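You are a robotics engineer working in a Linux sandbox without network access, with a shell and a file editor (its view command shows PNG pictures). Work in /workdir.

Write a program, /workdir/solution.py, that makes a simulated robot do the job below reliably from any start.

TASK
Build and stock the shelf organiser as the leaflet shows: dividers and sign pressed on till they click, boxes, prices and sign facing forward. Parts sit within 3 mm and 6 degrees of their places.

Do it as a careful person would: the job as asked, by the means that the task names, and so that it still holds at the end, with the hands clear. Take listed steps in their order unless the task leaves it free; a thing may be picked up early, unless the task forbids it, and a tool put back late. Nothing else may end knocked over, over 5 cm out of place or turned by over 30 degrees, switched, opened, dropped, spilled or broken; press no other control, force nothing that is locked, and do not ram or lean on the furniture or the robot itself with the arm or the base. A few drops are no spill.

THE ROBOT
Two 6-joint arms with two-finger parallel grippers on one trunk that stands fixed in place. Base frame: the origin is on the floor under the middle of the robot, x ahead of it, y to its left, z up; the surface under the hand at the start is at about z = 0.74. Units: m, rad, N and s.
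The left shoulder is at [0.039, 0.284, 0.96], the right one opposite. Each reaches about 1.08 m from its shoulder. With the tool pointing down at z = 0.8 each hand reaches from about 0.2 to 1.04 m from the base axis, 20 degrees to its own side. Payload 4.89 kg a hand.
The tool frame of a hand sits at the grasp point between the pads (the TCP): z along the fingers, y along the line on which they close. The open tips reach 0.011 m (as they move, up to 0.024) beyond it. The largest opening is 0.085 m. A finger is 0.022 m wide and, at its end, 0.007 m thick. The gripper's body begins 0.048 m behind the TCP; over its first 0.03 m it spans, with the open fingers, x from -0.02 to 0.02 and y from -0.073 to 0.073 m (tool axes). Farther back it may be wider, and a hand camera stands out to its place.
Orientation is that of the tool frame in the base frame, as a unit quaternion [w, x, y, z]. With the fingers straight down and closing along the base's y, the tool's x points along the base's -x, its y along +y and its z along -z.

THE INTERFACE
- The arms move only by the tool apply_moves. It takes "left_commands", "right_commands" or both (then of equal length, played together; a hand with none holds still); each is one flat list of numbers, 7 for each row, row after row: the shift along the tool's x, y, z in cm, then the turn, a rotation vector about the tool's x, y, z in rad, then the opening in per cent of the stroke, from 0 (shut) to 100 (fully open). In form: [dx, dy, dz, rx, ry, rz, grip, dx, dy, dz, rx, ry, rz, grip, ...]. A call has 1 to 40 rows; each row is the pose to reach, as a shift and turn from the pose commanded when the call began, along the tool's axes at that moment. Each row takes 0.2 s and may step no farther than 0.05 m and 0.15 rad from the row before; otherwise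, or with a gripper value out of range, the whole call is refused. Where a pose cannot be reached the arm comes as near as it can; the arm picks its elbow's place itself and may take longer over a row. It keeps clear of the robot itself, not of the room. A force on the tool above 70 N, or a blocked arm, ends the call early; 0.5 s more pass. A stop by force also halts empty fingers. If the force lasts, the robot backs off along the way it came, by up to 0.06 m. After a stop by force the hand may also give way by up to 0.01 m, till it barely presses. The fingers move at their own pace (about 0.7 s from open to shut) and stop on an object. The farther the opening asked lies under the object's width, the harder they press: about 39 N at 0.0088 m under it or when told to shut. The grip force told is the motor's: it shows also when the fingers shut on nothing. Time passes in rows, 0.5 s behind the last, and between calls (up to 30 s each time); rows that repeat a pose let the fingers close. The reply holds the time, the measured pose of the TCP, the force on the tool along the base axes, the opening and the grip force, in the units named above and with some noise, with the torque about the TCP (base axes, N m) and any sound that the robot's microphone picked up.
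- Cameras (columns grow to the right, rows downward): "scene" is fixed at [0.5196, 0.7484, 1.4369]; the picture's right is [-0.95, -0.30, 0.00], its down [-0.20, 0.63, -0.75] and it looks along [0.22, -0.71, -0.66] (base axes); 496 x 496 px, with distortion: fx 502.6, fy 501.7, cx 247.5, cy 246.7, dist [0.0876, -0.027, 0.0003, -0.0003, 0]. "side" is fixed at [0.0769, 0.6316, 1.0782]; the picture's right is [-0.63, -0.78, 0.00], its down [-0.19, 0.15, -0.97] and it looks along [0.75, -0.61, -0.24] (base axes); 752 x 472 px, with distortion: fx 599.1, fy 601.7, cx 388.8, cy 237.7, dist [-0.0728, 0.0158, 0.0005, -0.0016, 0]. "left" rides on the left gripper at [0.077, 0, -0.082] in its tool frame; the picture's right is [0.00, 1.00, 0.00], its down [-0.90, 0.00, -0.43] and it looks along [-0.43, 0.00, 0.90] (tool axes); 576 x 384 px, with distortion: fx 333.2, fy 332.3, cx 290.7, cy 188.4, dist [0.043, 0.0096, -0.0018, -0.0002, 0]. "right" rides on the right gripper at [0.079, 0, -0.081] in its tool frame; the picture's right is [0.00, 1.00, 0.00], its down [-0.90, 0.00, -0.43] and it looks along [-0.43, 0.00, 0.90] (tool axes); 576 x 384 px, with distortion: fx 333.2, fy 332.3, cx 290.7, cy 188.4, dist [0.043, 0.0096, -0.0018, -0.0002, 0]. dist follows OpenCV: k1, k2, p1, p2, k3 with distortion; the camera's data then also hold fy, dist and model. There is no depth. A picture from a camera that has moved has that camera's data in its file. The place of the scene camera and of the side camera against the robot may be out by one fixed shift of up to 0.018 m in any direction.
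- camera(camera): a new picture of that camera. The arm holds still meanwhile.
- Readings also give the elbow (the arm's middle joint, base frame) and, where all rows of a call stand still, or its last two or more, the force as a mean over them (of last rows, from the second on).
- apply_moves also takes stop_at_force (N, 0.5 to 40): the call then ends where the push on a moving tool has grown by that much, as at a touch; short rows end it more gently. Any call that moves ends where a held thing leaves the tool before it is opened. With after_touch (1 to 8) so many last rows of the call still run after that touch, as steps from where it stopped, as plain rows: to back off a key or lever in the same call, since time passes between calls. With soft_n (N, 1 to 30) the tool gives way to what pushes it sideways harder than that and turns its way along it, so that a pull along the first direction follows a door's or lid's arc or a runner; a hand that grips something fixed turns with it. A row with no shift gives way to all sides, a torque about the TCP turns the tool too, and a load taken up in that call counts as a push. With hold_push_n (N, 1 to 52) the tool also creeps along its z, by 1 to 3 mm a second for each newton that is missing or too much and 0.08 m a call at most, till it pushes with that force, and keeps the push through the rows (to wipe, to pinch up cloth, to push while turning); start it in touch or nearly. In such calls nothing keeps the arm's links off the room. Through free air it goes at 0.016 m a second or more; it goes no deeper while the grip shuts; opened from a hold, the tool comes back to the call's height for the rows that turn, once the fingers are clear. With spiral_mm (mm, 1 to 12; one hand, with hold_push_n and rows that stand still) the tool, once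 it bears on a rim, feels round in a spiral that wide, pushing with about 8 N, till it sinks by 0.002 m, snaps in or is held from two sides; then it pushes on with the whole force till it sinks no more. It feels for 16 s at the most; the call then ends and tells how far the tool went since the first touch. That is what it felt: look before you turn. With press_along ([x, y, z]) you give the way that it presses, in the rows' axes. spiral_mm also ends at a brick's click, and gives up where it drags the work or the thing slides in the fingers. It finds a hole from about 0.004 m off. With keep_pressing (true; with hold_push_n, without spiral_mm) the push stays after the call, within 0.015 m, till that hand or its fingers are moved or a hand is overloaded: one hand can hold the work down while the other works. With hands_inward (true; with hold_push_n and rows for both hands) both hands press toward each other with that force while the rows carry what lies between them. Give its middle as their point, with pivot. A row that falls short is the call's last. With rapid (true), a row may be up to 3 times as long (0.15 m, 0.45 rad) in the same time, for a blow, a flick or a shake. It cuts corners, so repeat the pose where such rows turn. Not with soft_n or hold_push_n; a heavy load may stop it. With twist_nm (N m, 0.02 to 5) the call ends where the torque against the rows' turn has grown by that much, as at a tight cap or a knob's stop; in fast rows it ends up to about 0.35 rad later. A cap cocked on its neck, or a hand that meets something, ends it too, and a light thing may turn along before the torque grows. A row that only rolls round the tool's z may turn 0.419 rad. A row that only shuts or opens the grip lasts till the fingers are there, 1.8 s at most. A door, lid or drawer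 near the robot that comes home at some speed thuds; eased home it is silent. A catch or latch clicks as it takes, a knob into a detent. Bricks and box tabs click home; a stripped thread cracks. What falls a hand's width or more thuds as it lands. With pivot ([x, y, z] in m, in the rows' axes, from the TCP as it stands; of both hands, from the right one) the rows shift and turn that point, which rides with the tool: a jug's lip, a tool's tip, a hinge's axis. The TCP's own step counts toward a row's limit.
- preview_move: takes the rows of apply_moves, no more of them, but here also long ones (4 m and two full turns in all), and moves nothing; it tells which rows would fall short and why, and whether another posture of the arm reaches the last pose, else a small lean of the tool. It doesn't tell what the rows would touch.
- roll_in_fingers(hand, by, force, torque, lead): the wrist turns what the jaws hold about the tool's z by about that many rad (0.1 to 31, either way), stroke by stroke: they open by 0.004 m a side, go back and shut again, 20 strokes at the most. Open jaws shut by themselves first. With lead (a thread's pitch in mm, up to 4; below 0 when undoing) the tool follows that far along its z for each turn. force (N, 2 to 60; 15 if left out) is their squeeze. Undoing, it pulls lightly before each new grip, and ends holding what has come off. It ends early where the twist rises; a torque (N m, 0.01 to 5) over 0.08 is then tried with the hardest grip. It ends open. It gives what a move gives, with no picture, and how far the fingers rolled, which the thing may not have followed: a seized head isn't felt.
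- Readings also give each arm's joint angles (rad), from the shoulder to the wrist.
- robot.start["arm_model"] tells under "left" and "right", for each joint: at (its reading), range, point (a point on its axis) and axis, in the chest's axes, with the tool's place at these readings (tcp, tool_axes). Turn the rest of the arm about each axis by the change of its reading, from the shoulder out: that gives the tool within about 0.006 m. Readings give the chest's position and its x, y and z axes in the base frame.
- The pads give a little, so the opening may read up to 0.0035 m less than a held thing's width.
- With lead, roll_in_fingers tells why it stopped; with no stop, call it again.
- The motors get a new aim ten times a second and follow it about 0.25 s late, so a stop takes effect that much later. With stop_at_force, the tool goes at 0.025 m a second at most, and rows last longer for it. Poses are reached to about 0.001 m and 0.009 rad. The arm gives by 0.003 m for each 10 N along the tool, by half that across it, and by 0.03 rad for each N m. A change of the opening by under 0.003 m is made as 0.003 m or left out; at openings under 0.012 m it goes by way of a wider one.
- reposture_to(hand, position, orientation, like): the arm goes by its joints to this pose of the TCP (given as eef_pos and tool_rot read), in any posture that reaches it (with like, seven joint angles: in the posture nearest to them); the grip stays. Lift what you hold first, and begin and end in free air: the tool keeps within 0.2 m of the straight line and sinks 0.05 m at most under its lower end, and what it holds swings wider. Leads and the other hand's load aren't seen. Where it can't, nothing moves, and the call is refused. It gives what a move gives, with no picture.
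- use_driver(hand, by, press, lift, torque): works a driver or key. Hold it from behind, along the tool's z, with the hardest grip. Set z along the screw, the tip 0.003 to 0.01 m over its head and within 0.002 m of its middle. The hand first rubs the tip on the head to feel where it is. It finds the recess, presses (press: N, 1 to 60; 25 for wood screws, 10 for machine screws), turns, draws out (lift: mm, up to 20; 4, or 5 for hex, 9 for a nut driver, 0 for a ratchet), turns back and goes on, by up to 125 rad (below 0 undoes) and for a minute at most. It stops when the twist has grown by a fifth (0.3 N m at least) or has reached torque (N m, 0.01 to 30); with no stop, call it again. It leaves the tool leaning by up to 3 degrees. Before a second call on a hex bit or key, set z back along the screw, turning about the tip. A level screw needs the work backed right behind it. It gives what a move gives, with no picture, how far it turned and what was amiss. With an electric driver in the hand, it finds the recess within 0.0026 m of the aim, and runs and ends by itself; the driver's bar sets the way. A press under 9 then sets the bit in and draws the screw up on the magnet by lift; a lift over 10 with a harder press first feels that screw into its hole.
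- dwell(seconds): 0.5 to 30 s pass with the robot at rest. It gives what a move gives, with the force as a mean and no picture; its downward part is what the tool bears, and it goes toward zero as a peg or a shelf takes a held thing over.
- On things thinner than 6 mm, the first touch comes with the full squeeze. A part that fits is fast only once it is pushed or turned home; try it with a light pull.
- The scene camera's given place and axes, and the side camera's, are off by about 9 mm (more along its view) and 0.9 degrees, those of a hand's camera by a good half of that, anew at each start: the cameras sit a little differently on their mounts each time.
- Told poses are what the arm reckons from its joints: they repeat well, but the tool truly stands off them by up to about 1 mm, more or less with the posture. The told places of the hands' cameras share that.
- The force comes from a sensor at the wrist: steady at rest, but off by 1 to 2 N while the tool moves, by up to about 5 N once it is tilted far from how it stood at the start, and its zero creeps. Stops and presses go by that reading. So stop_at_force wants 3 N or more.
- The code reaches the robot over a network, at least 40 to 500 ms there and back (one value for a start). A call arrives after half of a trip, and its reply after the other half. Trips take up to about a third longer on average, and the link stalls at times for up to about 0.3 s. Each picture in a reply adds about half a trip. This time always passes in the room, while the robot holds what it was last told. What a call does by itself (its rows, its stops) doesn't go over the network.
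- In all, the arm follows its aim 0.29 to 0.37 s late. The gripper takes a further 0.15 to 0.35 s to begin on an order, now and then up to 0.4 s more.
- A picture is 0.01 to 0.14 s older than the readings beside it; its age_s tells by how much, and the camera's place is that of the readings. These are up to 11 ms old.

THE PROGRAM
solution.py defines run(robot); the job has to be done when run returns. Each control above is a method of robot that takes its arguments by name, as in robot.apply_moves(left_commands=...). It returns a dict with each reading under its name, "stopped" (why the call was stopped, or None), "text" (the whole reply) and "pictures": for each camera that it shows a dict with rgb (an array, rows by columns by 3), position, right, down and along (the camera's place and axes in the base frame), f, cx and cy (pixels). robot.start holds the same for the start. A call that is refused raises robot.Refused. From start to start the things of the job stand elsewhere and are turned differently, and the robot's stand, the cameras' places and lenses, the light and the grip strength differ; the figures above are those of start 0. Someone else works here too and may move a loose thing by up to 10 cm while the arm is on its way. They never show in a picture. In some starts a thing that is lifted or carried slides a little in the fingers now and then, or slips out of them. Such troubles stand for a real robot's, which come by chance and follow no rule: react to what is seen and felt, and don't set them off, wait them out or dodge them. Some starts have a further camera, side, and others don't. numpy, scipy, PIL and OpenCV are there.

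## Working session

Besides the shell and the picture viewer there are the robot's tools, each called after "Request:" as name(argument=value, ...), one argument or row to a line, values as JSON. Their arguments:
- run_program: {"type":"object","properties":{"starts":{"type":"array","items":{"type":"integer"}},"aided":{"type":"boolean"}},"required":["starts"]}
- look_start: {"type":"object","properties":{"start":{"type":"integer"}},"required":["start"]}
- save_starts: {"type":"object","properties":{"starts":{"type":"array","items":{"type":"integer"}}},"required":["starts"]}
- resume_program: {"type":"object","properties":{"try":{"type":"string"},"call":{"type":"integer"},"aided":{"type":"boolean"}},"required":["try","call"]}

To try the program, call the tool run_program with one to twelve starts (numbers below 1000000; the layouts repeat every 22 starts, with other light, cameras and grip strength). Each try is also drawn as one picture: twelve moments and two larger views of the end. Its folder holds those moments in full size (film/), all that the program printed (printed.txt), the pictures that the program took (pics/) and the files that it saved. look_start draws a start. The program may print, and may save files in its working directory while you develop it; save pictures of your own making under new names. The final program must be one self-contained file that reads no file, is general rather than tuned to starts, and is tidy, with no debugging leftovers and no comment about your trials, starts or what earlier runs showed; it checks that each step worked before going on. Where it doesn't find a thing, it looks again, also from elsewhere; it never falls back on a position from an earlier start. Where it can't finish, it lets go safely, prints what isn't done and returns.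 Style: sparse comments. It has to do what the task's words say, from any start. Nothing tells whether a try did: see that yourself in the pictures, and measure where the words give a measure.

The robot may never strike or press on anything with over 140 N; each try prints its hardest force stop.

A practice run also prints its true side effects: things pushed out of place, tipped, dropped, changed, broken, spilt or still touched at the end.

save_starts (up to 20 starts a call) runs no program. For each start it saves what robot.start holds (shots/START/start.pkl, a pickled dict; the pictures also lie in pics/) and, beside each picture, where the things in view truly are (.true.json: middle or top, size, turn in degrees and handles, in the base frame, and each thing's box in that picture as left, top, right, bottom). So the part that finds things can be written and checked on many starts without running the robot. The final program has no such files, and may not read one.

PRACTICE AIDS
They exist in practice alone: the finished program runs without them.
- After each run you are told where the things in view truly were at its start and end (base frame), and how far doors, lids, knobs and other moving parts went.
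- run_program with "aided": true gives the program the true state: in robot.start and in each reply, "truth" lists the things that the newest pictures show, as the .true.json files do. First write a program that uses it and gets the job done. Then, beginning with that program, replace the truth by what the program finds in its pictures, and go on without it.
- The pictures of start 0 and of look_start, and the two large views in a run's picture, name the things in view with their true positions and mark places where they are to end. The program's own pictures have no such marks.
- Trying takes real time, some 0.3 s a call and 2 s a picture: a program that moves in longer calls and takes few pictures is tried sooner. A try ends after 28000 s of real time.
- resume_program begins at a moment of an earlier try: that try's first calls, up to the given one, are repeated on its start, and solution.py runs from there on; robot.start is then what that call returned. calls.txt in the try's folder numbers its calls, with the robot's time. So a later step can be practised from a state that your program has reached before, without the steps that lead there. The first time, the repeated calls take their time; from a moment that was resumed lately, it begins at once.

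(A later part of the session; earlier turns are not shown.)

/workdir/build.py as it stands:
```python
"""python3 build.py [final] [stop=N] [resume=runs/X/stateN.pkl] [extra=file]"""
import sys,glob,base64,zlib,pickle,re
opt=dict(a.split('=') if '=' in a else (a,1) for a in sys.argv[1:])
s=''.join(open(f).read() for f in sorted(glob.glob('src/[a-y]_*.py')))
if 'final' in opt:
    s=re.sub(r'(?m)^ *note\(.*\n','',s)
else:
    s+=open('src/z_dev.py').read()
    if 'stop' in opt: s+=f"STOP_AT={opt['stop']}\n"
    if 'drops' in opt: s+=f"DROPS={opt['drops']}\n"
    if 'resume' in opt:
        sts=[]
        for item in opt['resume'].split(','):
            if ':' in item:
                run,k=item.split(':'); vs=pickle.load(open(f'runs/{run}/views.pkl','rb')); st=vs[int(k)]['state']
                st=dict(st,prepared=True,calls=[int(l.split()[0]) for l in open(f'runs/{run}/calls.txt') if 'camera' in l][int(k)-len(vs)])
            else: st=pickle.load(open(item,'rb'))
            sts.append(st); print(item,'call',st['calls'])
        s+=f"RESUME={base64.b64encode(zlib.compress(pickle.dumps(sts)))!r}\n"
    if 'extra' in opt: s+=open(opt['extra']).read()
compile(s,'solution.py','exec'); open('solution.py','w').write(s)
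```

```bash
cd /workdir && cat src/c_vision.py
```

```text
# ---------------------------------------------------------------- pictures

class View:
    """One picture of a hand camera, freed of distortion."""

    def __init__(self, arm, picture):
        self.arm, self.tool, self.fingers = arm, arm.pose, fingers(arm.gap).at(arm.pose)
        self.lens = np.array([[picture["f"], 0, picture["cx"]], [0, picture["fy"], picture["cy"]], [0, 0, 1]])
        axes = np.array([picture["right"], picture["down"], picture["along"]]).T
        self.told = frame(Rotation.from_matrix(axes).as_matrix(), picture["position"])
        height, width = picture["rgb"].shape[:2]
        u, v = cv2.initUndistortRectifyMap(self.lens, np.array(picture["dist"], float), None, self.lens,
                                           (width, height), cv2.CV_32FC1)
        self.inside = (u > 2) & (v > 2) & (u < width - 3) & (v < height - 3)
        self.image = cv2.GaussianBlur(cv2.remap(picture["rgb"].astype(np.float32), u, v, cv2.INTER_CUBIC,
                                                borderMode=cv2.BORDER_REPLICATE), (0, 0), 0.6)

    @property
    def camera(self):
        return self.told @ self.arm.mount

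    @property
    def matrix(self):
        return self.lens @ inv(self.camera)[:3]

    def project(self, points):
        matrix = self.matrix
        rays = points @ matrix[:, :3].T + matrix[:, 3]
        depth = np.maximum(rays[..., 2:], 0.005)
        return rays[..., :2] / depth, depth

    def chroma(self):
        red, green, blue = np.moveaxis(np.log(cv2.GaussianBlur(self.image, (0, 0), 0.7).clip(0) + 4), 2, 0)
        return red - green, (red + green) / 2 - blue, (red + green + blue) / 3

    @cached_property
    def colours(self):
        """The colour classes of each pixel, taken against the table's colour."""
        red, yellow, light = self.chroma()
        red, yellow = red - self.arm.tint[0], yellow - self.arm.tint[1]
        rosy = red - 0.42 * yellow
        tan = (abs(yellow) < 0.08) & (abs(rosy) < 0.05)
        light -= np.percentile(light[tan], 70) if tan.mean() > 0.03 else np.percentile(light, 90)
        plain = (yellow < -0.05) & (abs(rosy) < 0.1)
        classes = {TAN: tan & (light > -0.7), WOOD: (yellow > 0.11) & (yellow < 0.5) & (abs(rosy) < 0.1),
                   ORANGE: (yellow > 0.2) & (rosy < 0.15), PINK: (rosy > 0.11) & (red < 0.48) & (yellow < 0.15),
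                   RED: (red > 0.48) & (rosy > 0.3), TEAL: (red < -0.2) & (rosy < -0.13),
                   WHITE: plain & (light > -0.35), DARK: (light < -0.5) & (yellow < 0.11) & (abs(rosy) < 0.12),
                   PLAIN: plain}
        return sum(mask * np.uint16(bit) for bit, mask in classes.items())

    def uncovered(self, solid):
        """The pixels that show neither the fingers nor the solid."""
        mask = self.inside.astype(np.uint8)
        blocks = Solid.join([solid, self.fingers.grown(2 * MM)])
        for outline, depth in zip(*self.project(blocks.corners())):
            if depth.max() > 0.02:
                cv2.fillConvexPoly(mask, cv2.convexHull(outline.clip(-2e4, 2e4).round().astype(np.int32)), 0)
        return mask

    def sees(self, points, solid):
        pixels, depth = self.project(points)
        seen = (depth[:, 0] > 0.02) & (pixels > 8).all(1) & (pixels < np.array(self.inside.shape[::-1]) - 9).all(1)
        seen[seen] = self.pick(self.inside, pixels[seen])
        if seen.any():
            blocks = Solid.join([solid.grown(-0.2 * MM), self.fingers.grown(1.5 * MM)])
            seen[seen] = ~blocks.hides(points[seen], self.camera[:3, 3])
        return seen

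    @staticmethod
    def pick(image, pixels):
        return image[tuple(pixels.round().astype(int).T[::-1])]

    def from_above(self, image, corner, cell, size, height):
        """The image as it falls on a level grid whose rows run along y."""
        plane = np.array([[cell, 0, corner[0]], [0, cell, corner[1]], [0, 0, height], [0, 0, 1]])
        matrix = self.matrix @ plane
        ahead = matrix[2, 0] * np.arange(size[0]) + matrix[2, 1] * np.arange(size[1])[:, None] + matrix[2, 2] > 0.03
        level = cv2.warpPerspective(image, matrix, tuple(size), flags=cv2.INTER_LINEAR | cv2.WARP_INVERSE_MAP)
        return level * ahead[..., None]

    def over(self, table):
        """The pixels whose rays end on the table."""
        cell = 4 * MM
        size = (2 * table.half[0, :2] / cell).astype(int) - 2
        corner = table.centre[0] - table.axes[0] @ np.r_[(size - 1) * cell / 2, -table.half[0, 2]]
        plane = np.r_[np.c_[table.axes[0, :, :2] * cell, corner], [Z]]
        return cv2.warpPerspective(np.ones(size[::-1], np.uint8), self.matrix @ plane, self.inside.shape[::-1],
                                   flags=cv2.INTER_NEAREST)


def table_tint(views):
    """The table's chroma: the commonest one that is not grey and lies at the table's height."""
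    samples = []
    for view in views:
        level = view.from_above(np.dstack(view.chroma()), (0.65, -0.5), 0.005, (80, 200), TABLE).reshape(-1, 3)
        samples.append(level[level[:, 2] > np.median(view.chroma()[2]), :2])
    samples = np.concatenate(samples)
    tint = np.median(samples, 0)
    for _ in range(5):
        tint = samples[norm(samples - tint, axis=1) < 0.05].mean(0)
    return tint


# ---------------------------------------------------------------- fitting parts to edges

class Outline:
    """The edge points of a part that a view shows; pull is their shift in pixels per metre."""

    def __init__(self, part, view, solid):
        shape, points = part.shape, apply(part.pose, part.shape.edges)
        sight = apply(inv(part.pose), view.camera[:3, 3]) - shape.edges
        seen = (sight * shape.rims + shape.ways).prod(1) <= 0
        seen[seen] = view.sees(points[seen], solid)
        pixels, depth = view.project(points[seen])
        matrix = view.matrix[:, :3]
        slope = (matrix[:2] - pixels[..., None] * matrix[2]) / depth[..., None]
        along = (slope @ (shape.ways[seen] @ part.pose[:3, :3].T)[..., None])[..., 0]
        length = norm(along, axis=1)
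        keep = length * depth[:, 0] > 60
        self.view, self.points, self.pixels = view, points[seen][keep], pixels[keep]
        self.along = along[keep] / length[keep, None]
        self.normal = self.along[:, ::-1] * (-1, 1)
        self.pull = (self.normal[:, None] @ slope[keep])[:, 0]

    def __len__(self):
        return len(self.points)

    def jacobian(self, pivot):
        return np.c_[self.pull @ pivot[:3, :3], np.cross(self.points - pivot[:3, 3], self.pull) @ pivot[:3, :3]]

    def contrast(self, offsets):
        """The strength of the colour step at all but the outermost offsets along the normals."""
        grid = (self.pixels[:, None, None] + offsets[..., None, None] * self.normal[:, None, None]
                + np.array([-1.5, 0, 1.5])[:, None] * self.along[:, None, None]).astype(np.float32)
        profile = cv2.remap(self.view.image, grid.reshape(len(self), -1, 2), None, cv2.INTER_LINEAR,
                            borderMode=cv2.BORDER_REPLICATE).reshape(len(self), -1, 3, 3).mean(2)
        return norm(profile[:, 2:] - profile[:, :-2], axis=2) * 140 / (profile.mean((1, 2))[:, None] + 40)

    def nearest(self, width):
        """The offset to the likeliest edge within the width, and its weight."""
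        offsets = np.arange(-width - 1, width + 1.01, 0.5)
        strength = self.contrast(offsets[None])
        peak = (strength[:, 1:-1] >= strength[:, :-2]) & (strength[:, 1:-1] > strength[:, 2:])
        merit = peak * np.sqrt(strength[:, 1:-1]) * np.exp(-(offsets[2:-2] / width) ** 2)
        best, rows = merit.argmax(1), np.arange(len(self))
        left, middle, right = (strength[rows, best + k] for k in range(3))
        offset = offsets[best + 2] + 0.25 * (left - right) / np.minimum(left - 2 * middle + right, -1e-6)
        return offset, peak.any(1) * np.clip((middle - 3) / 8, 0, 1)

    def shown(self):
        """For each point, how well an edge shows right there."""
        offset, weight = self.nearest(2)
        return np.minimum(2 * weight, 1) * (abs(offset) < 1)


def outlines(group, views, others):
    others = Solid.join([others, solid_of(group)])
    return [outline for outline in (Outline(part, view, others) for part in group for view in views) if len(outline)]


def twist(vector):
    return frame(turn(vector[3:]), vector[:3])


def robust_step(jacobian, offset, weight, width, spread, drift):
    step = np.zeros(len(spread))
    stiffness = 1 / np.maximum(spread, 1e-7) ** 2
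    for scale in (1, 0.5, 0.3, 0.2, 0.2, 0.2):
        weighted = jacobian.T * weight / (1 + ((offset - jacobian @ step) / (scale * width)) ** 2)
        step = np.linalg.solve(weighted @ jacobian + np.diag(stiffness), weighted @ offset - stiffness * drift)
    return step


def sweep(found, pivot, reach):
    """The twist within reach that lays the outlines on the most edges."""
    wide = np.argsort(-reach * np.r_[1, 1, 1, [0.04] * 3])[:3]
    twists = np.zeros((13 ** 3, 6))
    twists[:, wide] = np.array(list(itertools.product(np.linspace(-1, 1, 13), repeat=3))) * reach[wide]
    score = np.zeros(len(twists))
    for outline in found:
        jacobian = outline.jacobian(pivot)
        spacing = np.maximum(abs(jacobian) @ reach / 20, 0.7)
        strength = outline.contrast(np.arange(-21, 22) * spacing[:, None])
        merit = (strength / (strength + 15))[::2]
        index = np.rint((jacobian / spacing[:, None])[::2] @ twists.T).astype(int) + 20
        score += np.take_along_axis(merit, index.clip(0, 40), 1).sum(0)
    return twists[score.argmax()]


def sliding(mm, degrees):
    return np.array([mm * MM, mm * MM, 0, 0, 0, rad(degrees)])


def fit(part, views, others, reach, pivot=None, riders=()):
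    """Moves the part and its riders onto the edges in the views, by a twist about the pivot within about reach."""
    pivot = shift(part.middle) if pivot is None else pivot
    group = [part, *riders]
    starts, total = [member.pose for member in group], np.zeros(6)
    for stage in ("wide", "narrow", 3, 2, 1.5):
        found = outlines(group, views, others)
        if not found:
            return
        moved = shift(pivot[:3, :3] @ total[:3]) @ pivot
        if stage in ("wide", "narrow"):
            total += sweep(found, moved, reach if stage == "wide" else reach / 4)
        else:
            offset, weight = np.concatenate([outline.nearest(stage) for outline in found], 1)
            jacobian = np.concatenate([outline.jacobian(moved) for outline in found])
            total += robust_step(jacobian, offset, weight, stage, reach / 2, total)
        for member, start in zip(group, starts):
            member.pose = pivot @ twist(total) @ inv(pivot) @ start


def vagueness(group, view, others, pivot):
    """How far, for each pixel of error, a level shift at the pivot stays open in this view."""
    knowledge = np.eye(4) / np.array([0.01, 0.01, 0.002, 0.05]) ** 2
    for outline in outlines(group, [view], others):
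        jacobian = outline.jacobian(pivot)[:, [0, 1, 2, 5]]
        offset, weight = outline.nearest(2)
        knowledge = knowledge + jacobian.T * weight * (abs(offset) < 1) @ jacobian
    return np.sqrt(np.linalg.inv(knowledge).diagonal()[:2].sum())


def support(part, views, others, riders=()):
    """The share of the part's visible edges that the views show where they should be."""
    found = outlines([part, *riders], views, others)
    return sum(outline.shown().sum() for outline in found) / (sum(map(len, found)) + 10)


def best_fit(part, views, others, reaches, pivot=None):
    """Fits a copy of the part within ever wider reaches, of which a wider one has to do clearly better."""
    score, best = -1.0, None
    for reach in reaches:
        guess = part.at(part.pose)
        fit(guess, views, others, reach, pivot)
        rival = support(guess, views, others)
        if rival > score + 0.05:
            score, best = rival, guess
        if score > 0.8:
            break
    return score, best


def tally(part, points, colour, views, others):
    """How many of the part's points show the colour, and how many show at all."""
    points, solid = apply(part.pose, points), Solid.join([others, part.solid])
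    hits = count = 0
    for view in views:
        seen = points[view.sees(points, solid)]
        if len(seen):
            pixels = view.project(seen)[0]
            first = np.unique((pixels / 2).round(), axis=0, return_index=True)[1]
            hits += np.count_nonzero(view.pick(view.colours, pixels[first]) & colour)
            count += len(first)
    return hits, count


def hue(part, views, others):
    hits, count = tally(part, part.shape.skin, part.colour, views, others)
    return hits / (count + 3)


def likeness(part, views, others):
    """How well edges and colour bear out a part there; nothing counts for one that lies within another."""
    if part.shape is not LEAFLET and (others.distance(apply(part.pose, part.shape.skin)) == 0).any(0).mean() > 0.3:
        return 0.0
    return support(part, views, others) * min(1, hue(part, views, others) / 0.4)


def marking(part, views, others):
    """Above zero where the marks and the edges show, below zero where they should and do not."""
    total = sum((outline.shown() - 0.5).sum() for outline in outlines([part], views, others)) * (part.shape is CLIP)
    for points, normal, colour in part.shape.marks:
        sights = [apply(inv(part.pose), view.camera[:3, 3]) - points.mean(0) for view in views]
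        square = [view for view, sight in zip(views, sights) if sight @ normal > 0.25 * norm(sight)]
        hits, count = tally(part, points, colour or part.colour, square, others)
        total += (hits if colour else count - hits) - 0.4 * count
    return total


def turned(part, degrees):
    return part.at(shift(part.middle) @ spin(Z, degrees) @ shift(-part.middle) @ part.pose)


def flipped(part):
    """The poses that only the part's marks tell apart."""
    standing = part.pose[2, 2] > 0.9 and not (part.unsure or part.trail)
    return [part.at(part.pose @ flip) for flip in part.shape.flips[:2 if standing else None]]


def facing(part, views, others):
    """Turns the part the way that its marks say; tells how clearly they do."""
    ranked = sorted(((marking(rival, views, others), rival) for rival in flipped(part)), key=lambda entry: -entry[0])
    part.pose = ranked[0][1].pose
    return ranked[0][0] - ranked[1][0]


def pad_view(arm, views):
    """Sets the camera's place by the open finger pads, which stand still in its views; gives that picture."""
    still = copy.copy(views[0])
    still.image, still.fingers = np.median([view.image for view in views], 0), NOTHING
    guesses = [Part(OPEN_PADS, DARK, shift(depth * MM * still.told[:3, 2]) @ still.tool) for depth in range(-30, 31, 6)]
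    for pads in guesses:
        fit(pads, [still], NOTHING, np.array([14 * MM, 14 * MM, 4 * MM, 0, 0, 0]), still.told)
        fit(pads, [still], NOTHING, np.array([2 * MM, 2 * MM, 2 * MM, 0, 0, rad(1.5)]), still.told)
    pads = max(guesses, key=lambda guess: support(guess, [still], NOTHING))
    if support(pads, [still], NOTHING) < 0.6:
        return []
    arm.mount = inv(still.told) @ still.tool @ inv(pads.pose) @ still.camera
    return [still]


def calibrate(arm, base, views, stills):
    """Finds how the hand's camera sits on its mount, together with the base's pose."""
    spread = np.r_[[0.01] * 6, sliding(20, 5)]
    for width in (20, 16, 12, 8, 6, 4, 3, 2, 2):
        pivot = shift(base.middle)
        rows = [(np.c_[-far.jacobian(far.view.camera), far.jacobian(pivot)], *far.nearest(width))
                for far in outlines([base], views, NOTHING)]
        for still in stills:
            pads = Outline(Part(OPEN_PADS, DARK, still.tool), still, NOTHING)
            offset, weight = pads.nearest(4)
            rows.append((np.c_[-pads.jacobian(still.camera), np.zeros((len(pads), 6))], offset, 30 * weight))
        step = robust_step(*map(np.concatenate, zip(*rows)), width, spread, 0)
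        arm.mount = arm.mount @ twist(step[:6])
        base.pose = pivot @ twist(step[6:]) @ inv(pivot) @ base.pose
    return support(base, views, NOTHING)


# ---------------------------------------------------------------- finding parts

SURE, PLAUSIBLE = 0.78, 0.55


def evidence(views, colour, masks, corner, cell, size, heights):
    """For each height, the share of the views that see the colour at each cell."""
    total = np.zeros((len(heights), size[1], size[0], 2), np.float32)
    for view, mask in zip(views, masks):
        image = np.dstack([(view.colours & colour > 0) * mask, mask]).astype(np.float32)
        for level, height in zip(total, heights):
            level += view.from_above(image, corner, cell, size, height)
    return total[..., 0] / (total[..., 1] + 0.3)


def proposals(part, rest, views, masks, area, count):
    """Resting poses where the part's colour fills its shape and not the space round it."""
    shape = part.shape
    if shape in FOOTPRINTS and rest is shape.rests[0]:
        return [pose @ rest for pose in proposals(Part(FOOTPRINTS[shape], part.colour), UPRIGHT, views, masks, area, count)]
    cell = float(np.clip(shape.radius / 18, 3 * MM, 8 * MM))
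    corner = np.array(area[0]) - shape.radius
    size = ((np.array(area[1]) + shape.radius - corner) / cell).astype(int)
    top = np.ptp(apply(rest, shape.vertices)[:, 2])
    heights = TABLE + np.r_[np.array([0.1, 0.4, 0.7, 0.97]) * top, top + 3 * cell]
    levels = evidence(views, part.colour, masks, corner, cell, size, heights) ** 2
    span = int(shape.radius / cell) + 5
    steps = np.arange(-span, span + 1) * cell
    points = np.stack(np.meshgrid(heights, steps, steps, indexing="ij")[::-1], -1)
    best, yaws = np.full(size[::-1], -1.0), np.zeros(size[::-1])
    headings = {SIGN: (-180, 180), FOOTPRINTS[LEAFLET]: (-120, -59)}.get(shape, (-180, 0))
    for yaw in rad(np.arange(*headings, 6)):
        gaps = shape.solid.at(shape.resting(rest, 0, 0, yaw)).distance(points.reshape(-1, 3)).min(0)
        body, halo = gaps < cell / 2, (gaps > 1.5 * cell) & (gaps < 4 * cell)
        kernels = (body / body.sum() - halo / halo.sum()).reshape(points.shape[:3]).astype(np.float32)
        score = sum(cv2.filter2D(level, -1, kernel, borderType=cv2.BORDER_CONSTANT)
                    for level, kernel in zip(levels, kernels))
        yaws[score > best] = yaw
        best = np.maximum(best, score)
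    poses, rim = [], int(shape.radius / cell)
    best[:rim], best[-rim:], best[:, :rim], best[:, -rim:] = -1, -1, -1, -1
    for _ in range(count):
        row, column = np.unravel_index(best.argmax(), best.shape)
        if best[row, column] < 0.08:
            break
        poses.append(shape.resting(rest, *(corner + cell * np.array([column, row])), yaws[row, column]))
        cv2.circle(best, (int(column), int(row)), int(0.4 * shape.radius / cell) + 1, -1, -1)
    return poses


def best_views(part, views, others, count=6):
    def merit(view):
        return sum(map(len, outlines([part], [view], others))) / norm(view.camera[:3, 3] - part.middle)
    return sorted(views, key=merit)[-count:]


def variants(part):
    """The poses that colour alone does not tell apart."""
    if part.shape is LEAFLET:
        return [part.at(part.pose @ shift(0.04 * k, 0, 0)) for k in (0, 1, -1, 2, -2, 3, -3)]
    turns = {BOX: (0, 90, 15, -15, 30, -30, 45, -45, 60, -60, 75, -75), DIVIDER: (0, 180, 10, -10, 170, 190),
             CLIP: (0, 15, -15), BASE: (0, 180)}
    return [turned(part, degrees) for degrees in turns.get(part.shape, (0,))]


def search(part, views, others, table, area, rests, wanted=1):
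    """Up to so many parts like this one fitted within the area, with their scores, the best first."""
    masks = [view.uncovered(others.grown(1.5 * MM)) for view in views]
    if part.colour & (WHITE | DARK):
        masks = [mask * view.over(table) for mask, view in zip(masks, views)]
    reach = sliding(max(8, 0.1 * part.shape.radius / MM), 7)
    found = []
    for rest in rests:
        for pose in proposals(part, rest, views, masks, area, wanted + (7 if part.shape is LEAFLET else 2)):
            if sum(score > SURE for score, _ in found) >= wanted:
                break
            near = best_views(part.at(pose), views, others)
            for guess in variants(part.at(pose)):
                fit(guess, near, others, reach)
                score = likeness(guess, near, others)
                rivals = [entry for entry in found if entry[1].solid.distance(guess.middle[None]).min() < 0.02]
                if all(score > entry[0] for entry in rivals):
                    found = [entry for entry in found if entry not in rivals] + [(score, guess)]
                if score > SURE or score < 0.1:
                    break
    return sorted(found, key=lambda entry: -entry[0])[:wanted]


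class Sketch:
    """The straight edges in a view that none of the known parts accounts for."""

    BINS = 16

    def __init__(self, view, parts):
        self.view, self.eye = view, view.camera[:3, 3]
        red, yellow, light = view.chroma()
        detector = cv2.createLineSegmentDetector()
        found = [detector.detect(np.uint8(np.clip(128 + gain * (channel - np.percentile(channel, level)), 0, 255)))[0]
                 for channel, gain, level in ((light, 90, 50), (light, 200, 20), (yellow, 250, 50), (red, 300, 50))]
        strokes = np.concatenate([np.zeros((0, 1, 4))] + [lines for lines in found if lines is not None]).reshape(-1, 2, 2)
        strokes = strokes[norm(strokes[:, 1] - strokes[:, 0], axis=1) > 9]
        known = [np.stack([o.pixels - 4 * o.along, o.pixels + 4 * o.along], 1) for o in outlines(parts, [view], NOTHING)]
        dots = np.linspace(strokes[:, 0], strokes[:, 1], 7)
        self.known = self.nearness(np.concatenate([strokes[:0], *known]))
        explained = self.read(self.known, dots, strokes[:, 1] - strokes[:, 0])
        unprinted = view.uncovered(solid_of(part for part in parts if part.shape is LEAFLET or part.shape is BOX and not part.carrier))
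        bare = self.read(unprinted[None].repeat(self.BINS, 0), dots, X[:2])
        self.strokes = strokes[(explained.mean(0) < 0.5) & (bare.mean(0) > 0.6)]
        self.near = self.nearness(self.strokes)
        self.rays = np.dstack([self.strokes, np.ones((len(self.strokes), 2))]) @ np.linalg.inv(view.matrix[:, :3]).T

    def heading(self, ways):
        return np.rint(np.arctan2(ways[..., 1], ways[..., 0]) / np.pi * self.BINS).astype(int) % self.BINS

    def nearness(self, strokes):
        """For each heading and pixel, how near a stroke of about that heading passes."""
        blank = np.ones((self.BINS, *self.view.inside.shape), np.uint8)
        for (a, b), heading in zip(strokes.round().astype(int).tolist(), self.heading(strokes[:, 1] - strokes[:, 0])):
            for k in (-1, 0, 1):
                cv2.line(blank[(heading + k) % self.BINS], a, b, 0)
        return np.array([np.exp(-(cv2.distanceTransform(sheet, cv2.DIST_L2, 3).clip(0, 20) / 2.5) ** 2) for sheet in blank])

    def read(self, sheets, pixels, ways):
        columns, rows = np.moveaxis(np.rint(pixels.clip(0, np.array(sheets.shape[:0:-1]) - 1)).astype(int), -1, 0)
        return sheets[self.heading(ways), rows, columns]

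    def backing(self, points, ways):
        pixels = self.view.project(points)[0]
        return self.read(self.near, pixels, self.view.project(points + MM * ways)[0] - pixels)


def credit(part, sketches, others):
    """The part's likeness, less if it rests on edges that known parts account for."""
    hits = fresh = 0
    for sketch in sketches:
        for outline in outlines([part], [sketch.view], others):
            shown = outline.shown()
            hits, fresh = hits + shown.sum(), fresh + shown @ (1 - sketch.read(sketch.known, outline.pixels, outline.along))
    return likeness(part, [sketch.view for sketch in sketches], others) * min(1, fresh / (hits + 1) / 0.55)


def edges_in_space(sketches, target, others, longest, count=70):
    """The straight edges near the target on which the sketches agree best."""
    edges = []
    for a, b in itertools.permutations(sketches, 2):
        planes = np.cross(b.rays[:, 0], b.rays[:, 1])
        depths = (planes @ (b.eye - a.eye)) / (a.rays @ planes.T + 1e-12)
        ends = (a.eye + a.rays[:, :, None] * depths[..., None]).swapaxes(1, 2).reshape(-1, 2, 3)
        length = norm(ends[:, 1] - ends[:, 0], axis=1)
        within = (abs(ends - np.r_[target[:2], TABLE + 0.1]) < (0.25, 0.25, 0.1)).all((1, 2))
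        edges.append(ends[within & (length > 0.02) & (length < 1.1 * longest)])
    edges = np.concatenate(edges)
    ways, dots = edges[:, 1] - edges[:, 0], np.linspace(edges[:, 0], edges[:, 1], 6)
    length = norm(ways, axis=1)
    merit = np.mean([sketch.backing(dots, ways / length[:, None]) for sketch in sketches], (0, 1)) * length ** 0.3
    merit /= 1 + (norm((edges.mean(1) - target)[:, :2], axis=1) / 0.25) ** 2
    best = []
    for edge in edges[np.argsort(-merit)[:20 * count]]:
        printed = (others.distance(edge) < MM).any(0).all()
        if not printed and all(min(abs(edge - other).max(), abs(edge[::-1] - other).max()) > 4 * MM for other in best):
            best.append(edge)
    return best[:count]


def along(edge):
    """A pose at the edge's start whose x runs along it."""
    return frame(Rotation.align_vectors([edge[1] - edge[0]], [X])[0].as_matrix(), edge[0])


def ribs_of(shape):
    """The edges of the shape's blocks as length and pose, each way, but one only of those that are alike."""
    ribs = {min(tuple(apply(flip, [a, b]).round(4).ravel()) for flip in shape.flips): (norm(b - a), inv(along((a, b))))
            for corners in shape.solid.corners()
            for (a, p), (b, q) in itertools.permutations(zip(corners, CORNERS), 2) if (p != q).sum() == 1}
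    return list(ribs.values())


def trace(part, sketches, others, target):
    """Fits a part that lies near the target in any attitude: its score and the part."""
    shape, views, ribs = part.shape, [sketch.view for sketch in sketches], ribs_of(part.shape)
    rolls = np.array([spin(X, degrees) for degrees in range(0, 360, 8)])
    chosen = np.random.default_rng(0).permutation(len(shape.edges))[:50]
    guesses = []
    for edge in edges_in_space(sketches, target, others, shape.size.max()):
        pivot, length = along(edge), norm(edge[1] - edge[0])
        fitting = [shift(-offset * X) @ rib for full, rib in ribs if 0.45 < length / full < 1.3
                   for offset in np.linspace(0, full - length, min(5, 2 + int((full - length) / 0.008) * (full > length)))]
        poses = (pivot @ rolls @ np.reshape(fitting, (-1, 1, 4, 4))).reshape(-1, 4, 4)
        lowest = (poses[:, 2, :3] @ shape.vertices.T).min(1) + poses[:, 2, 3] - TABLE
        poses = poses[(lowest > -0.006) & (lowest < 0.13)]
        if len(poses):
            turns = poses[:, :3, :3].swapaxes(1, 2)
            points, ways = shape.edges[chosen] @ turns + poses[:, None, :3, 3], shape.ways[chosen] @ turns
            merit = np.mean([sketch.backing(points, ways) for sketch in sketches], (0, 2))
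            guesses.append((merit.max(), part.at(poses[merit.argmax()]), pivot))
    found = [(0, None)]
    for _, guess, pivot in sorted(guesses, key=lambda entry: -entry[0])[:20]:
        fit(guess, views, others, np.r_[6 * MM, 2 * MM, 2 * MM, rad([7, 3, 3])], pivot)
        fit(guess, views, others, np.r_[[2 * MM] * 3, rad([2, 2, 2])])
        lowest = apply(guess.pose, shape.vertices)[:, 2].min()
        afloat = min(lowest - TABLE, gaps(guess.solid, UPRIGHT[None], others)[0]) > 5 * MM
        found.append((credit(guess, sketches, others) * (0.6 if afloat else 1), guess))
    return max(found, key=lambda entry: entry[0])


def find_table(views):
    corner, cell = np.array([0.3, -1.2]), 0.006
    masks = [view.uncovered(NOTHING) for view in views]
    level = evidence(views, TAN, masks, corner, cell, (250, 400), [TABLE])[0]
    tan = cv2.morphologyEx((level > 0.4).astype(np.uint8), cv2.MORPH_OPEN, np.ones((3, 3)))
    patches = [patch for patch in cv2.findContours(tan, cv2.RETR_EXTERNAL, cv2.CHAIN_APPROX_SIMPLE)[0]
               if cv2.contourArea(patch) * cell ** 2 > 0.01]
    if not patches:
        raise Trouble("the table is not in sight")
    centre, size, angle = cv2.minAreaRect(np.concatenate(patches))
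    return Solid(np.r_[corner + cell * np.array(centre), TABLE - 0.02][None], spin(Z, angle)[None, :3, :3],
                 np.r_[cell * np.array(size) / 2, 0.02][None])
```

```bash
cd /workdir && python3 build.py final && wc solution.py && awk 'length>120 {print FILENAME":"FNR": "length}' src/[a-f]_*.py | wc -l; for f in src/[a-f]_*.py; do awk 'length>120 && !/^ *note\(/ {print FILENAME":"FNR": "$0}' $f; done; python3 -m pyflakes solution.py 2>&1 | head; cat ed.py
```

```text
  2147  13170 108697 solution.py
37
src/c_vision.py:352:         return [pose @ rest for pose in proposals(Part(FOOTPRINTS[shape], part.colour), UPRIGHT, views, masks, area, count)]
src/c_vision.py:432:         strokes = np.concatenate([np.zeros((0, 1, 4))] + [lines for lines in found if lines is not None]).reshape(-1, 2, 2)
src/c_vision.py:434:         known = [np.stack([o.pixels - 4 * o.along, o.pixels + 4 * o.along], 1) for o in outlines(parts, [view], NOTHING)]
src/c_vision.py:438:         unprinted = view.uncovered(solid_of(part for part in parts if part.shape is LEAFLET or part.shape is BOX and not part.carrier))
src/c_vision.py:453:         return np.array([np.exp(-(cv2.distanceTransform(sheet, cv2.DIST_L2, 3).clip(0, 20) / 2.5) ** 2) for sheet in blank])
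src/c_vision.py:470:             hits, fresh = hits + shown.sum(), fresh + shown @ (1 - sketch.read(sketch.known, outline.pixels, outline.along))
src/c_vision.py:519:                    for offset in np.linspace(0, full - length, min(5, 2 + int((full - length) / 0.008) * (full > length)))]
src/d_plan.py:69:         return all((room(side, joints[k::4], moving, fixed) >= wanted[k::4]).all() for k in (2, 0, 1, 3) if k < len(joints))
src/d_plan.py:73:         waypoints = [start] + [raised(side, start, first)] * (first > 0) + [raised(side, goal, second)] * (second > 0) + [goal]
src/d_plan.py:78:         first, second = (raised(side, end, chance.uniform(0.05, 0.25)) + chance.normal(size=6) * [0.06, 0, 0, 0.1, 0.1, 0.2]
src/d_plan.py:101:         pose = frame(np.array([np.cross(sign * axis, way), sign * axis, way]).T, pad + way * (10 * MM - fingertip(width)))
src/d_plan.py:125:     return grasps + central + [grasp._replace(pose=shape.flips[3] @ grasp.pose, cost=grasp.cost + 5) for grasp in grasps]
src/d_plan.py:166:             yield from pinches(shape, X, face * Y, (85.2 * side, -face * 8.5, 60), 13.5, (0, 20, -20, 35, -35, 50, -50), cost=2)
src/e_scene.py:137:             views += self.views_from(arm, [looking_at(self.base.middle, heading + azimuth, 55, 0.42, roll) for azimuth, roll
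src/e_scene.py:280:             guess.pose = min((guess.pose @ flip for flip in shape.alike), key=lambda pose: apart(pose, part.trail[-1])[1])
src/e_scene.py:282:             guess.pose = min((guess.pose @ flip for flip in shape.alike), key=lambda pose: norm(pose[:3, 3] - part.taken_at)
src/e_scene.py:291:         return poses + [self.base.pose @ step.place for step in STEPS if step.shape is part.shape and self.base.pose is not None]
src/e_scene.py:303:         for guess, plausible in ((part.at(lifts[free.argmax()] @ level), norm(tilt) < 0.2 and free.any() and not free[0]),
src/f_job.py:67:             return (1 - others.hides(points, eye).mean()) ** 2 * (0.1 + square) / max(norm(sight), 4 * part.shape.radius)
src/f_job.py:77:         reaches = [np.r_[mm * MM, 2 * MM, mm * MM, rad([0.5, degrees, 0.5])] for mm, degrees in ((2, 1), (6, 6), (15, 20))]
src/f_job.py:178:             return (1 - others.hides(apply(part.pose, part.shape.edges[::7]), eye).mean()) ** 2 / norm(eye - part.middle)
src/f_job.py:199:         spot = frame(self.base.pose[:3, :3], skin[np.argmax(skin[:, 2] - 2 * norm((skin - part.middle)[:, :2], axis=1))])
src/f_job.py:201:         tools = [spot @ spin(spin(Z, heading)[:3, 0], lean) @ spin(Z, yaw) @ DOWN @ shift(0, 0, -fingertip(0) - lean * MM / 5)
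src/f_job.py:213:             if free.min() > min(free[0], 0) - 2 * MM and self.inset(part.middle + vector) > min(self.inset(part.middle), 0.04):
src/f_job.py:229:                     arm.slide(shift(vector) @ arm.pose, step=0.004, hold_push_n=5, press_along=arm.downward, stop_at_force=20)
src/f_job.py:272:             stations = [goal for vector in shifts for goal in goals(step, shift(vector + 0.012 * X) @ self.base.pose)[:2]]
src/f_job.py:279:                 elif step.shape is DIVIDER and not any(part.middle[1] * (1 if side == "left" else -1) > 0 for part in parts):
src/f_job.py:319:             if choice := self.easiest(self.base, self.pull_grasps(vector), self.obstacles(self.base, *blockers), vector):
src/f_job.py:339:         return ends and plan(part.shape, self.station_of(part), spots, ends, self.obstacles(part, *ignored), final, self.shunned)
src/f_job.py:351:             reserved = Solid.join([body(side, station.pose @ grasp.pose, grasp.opening) for side, grasp, station in uses])
src/f_job.py:393:             ends += [Station(shift(0, 0, drop) @ end.pose, end.rise - drop * Z, drop) for end in ends for drop in (0.02, 0.035)]
src/f_job.py:409:             if legs := self.route_for(stop, [Station(seat, 0.03 * Z) for seat in itertools.compress(seats, free)], False):
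src/f_job.py:443:             if part is not parts[0] and self.bars(part, place) and (self.clear_away(part, NOTHING) or self.dislodge(part)):
src/f_job.py:455:             if part.shape not in CLICKING and any(part.sits_at(end.pose, TOLERANCE) for end in goals(step, self.base.pose)):
src/f_job.py:458:         if not (any(self.make_room(part, self.ends_for(part, step), True, 2) for part in parts) or self.dislodge(parts[0])):
src/f_job.py:552:         print("Not in place:", ", ".join(str(Part(step.shape, step.colour)) for step in job.pending()) or "nothing known")
python3.13: No module named pyflakes
class F:
    def __init__(s,p): s.p='/workdir/'+p; s.t=open(s.p).read()
    def rep(s,a,b):
        assert s.t.count(a)==1,(s.t.count(a),a); s.t=s.t.replace(a,b); return s
    def span(s,a,b,new):
        i=s.t.index(a); j=len(s.t) if b is None else s.t.index(b,i+1); s.t=s.t[:i]+new+s.t[j:]; return s
    def __enter__(s): return s
    def __exit__(s,e,*a):
        if e is None: open(s.p,'w').write(s.t)
```

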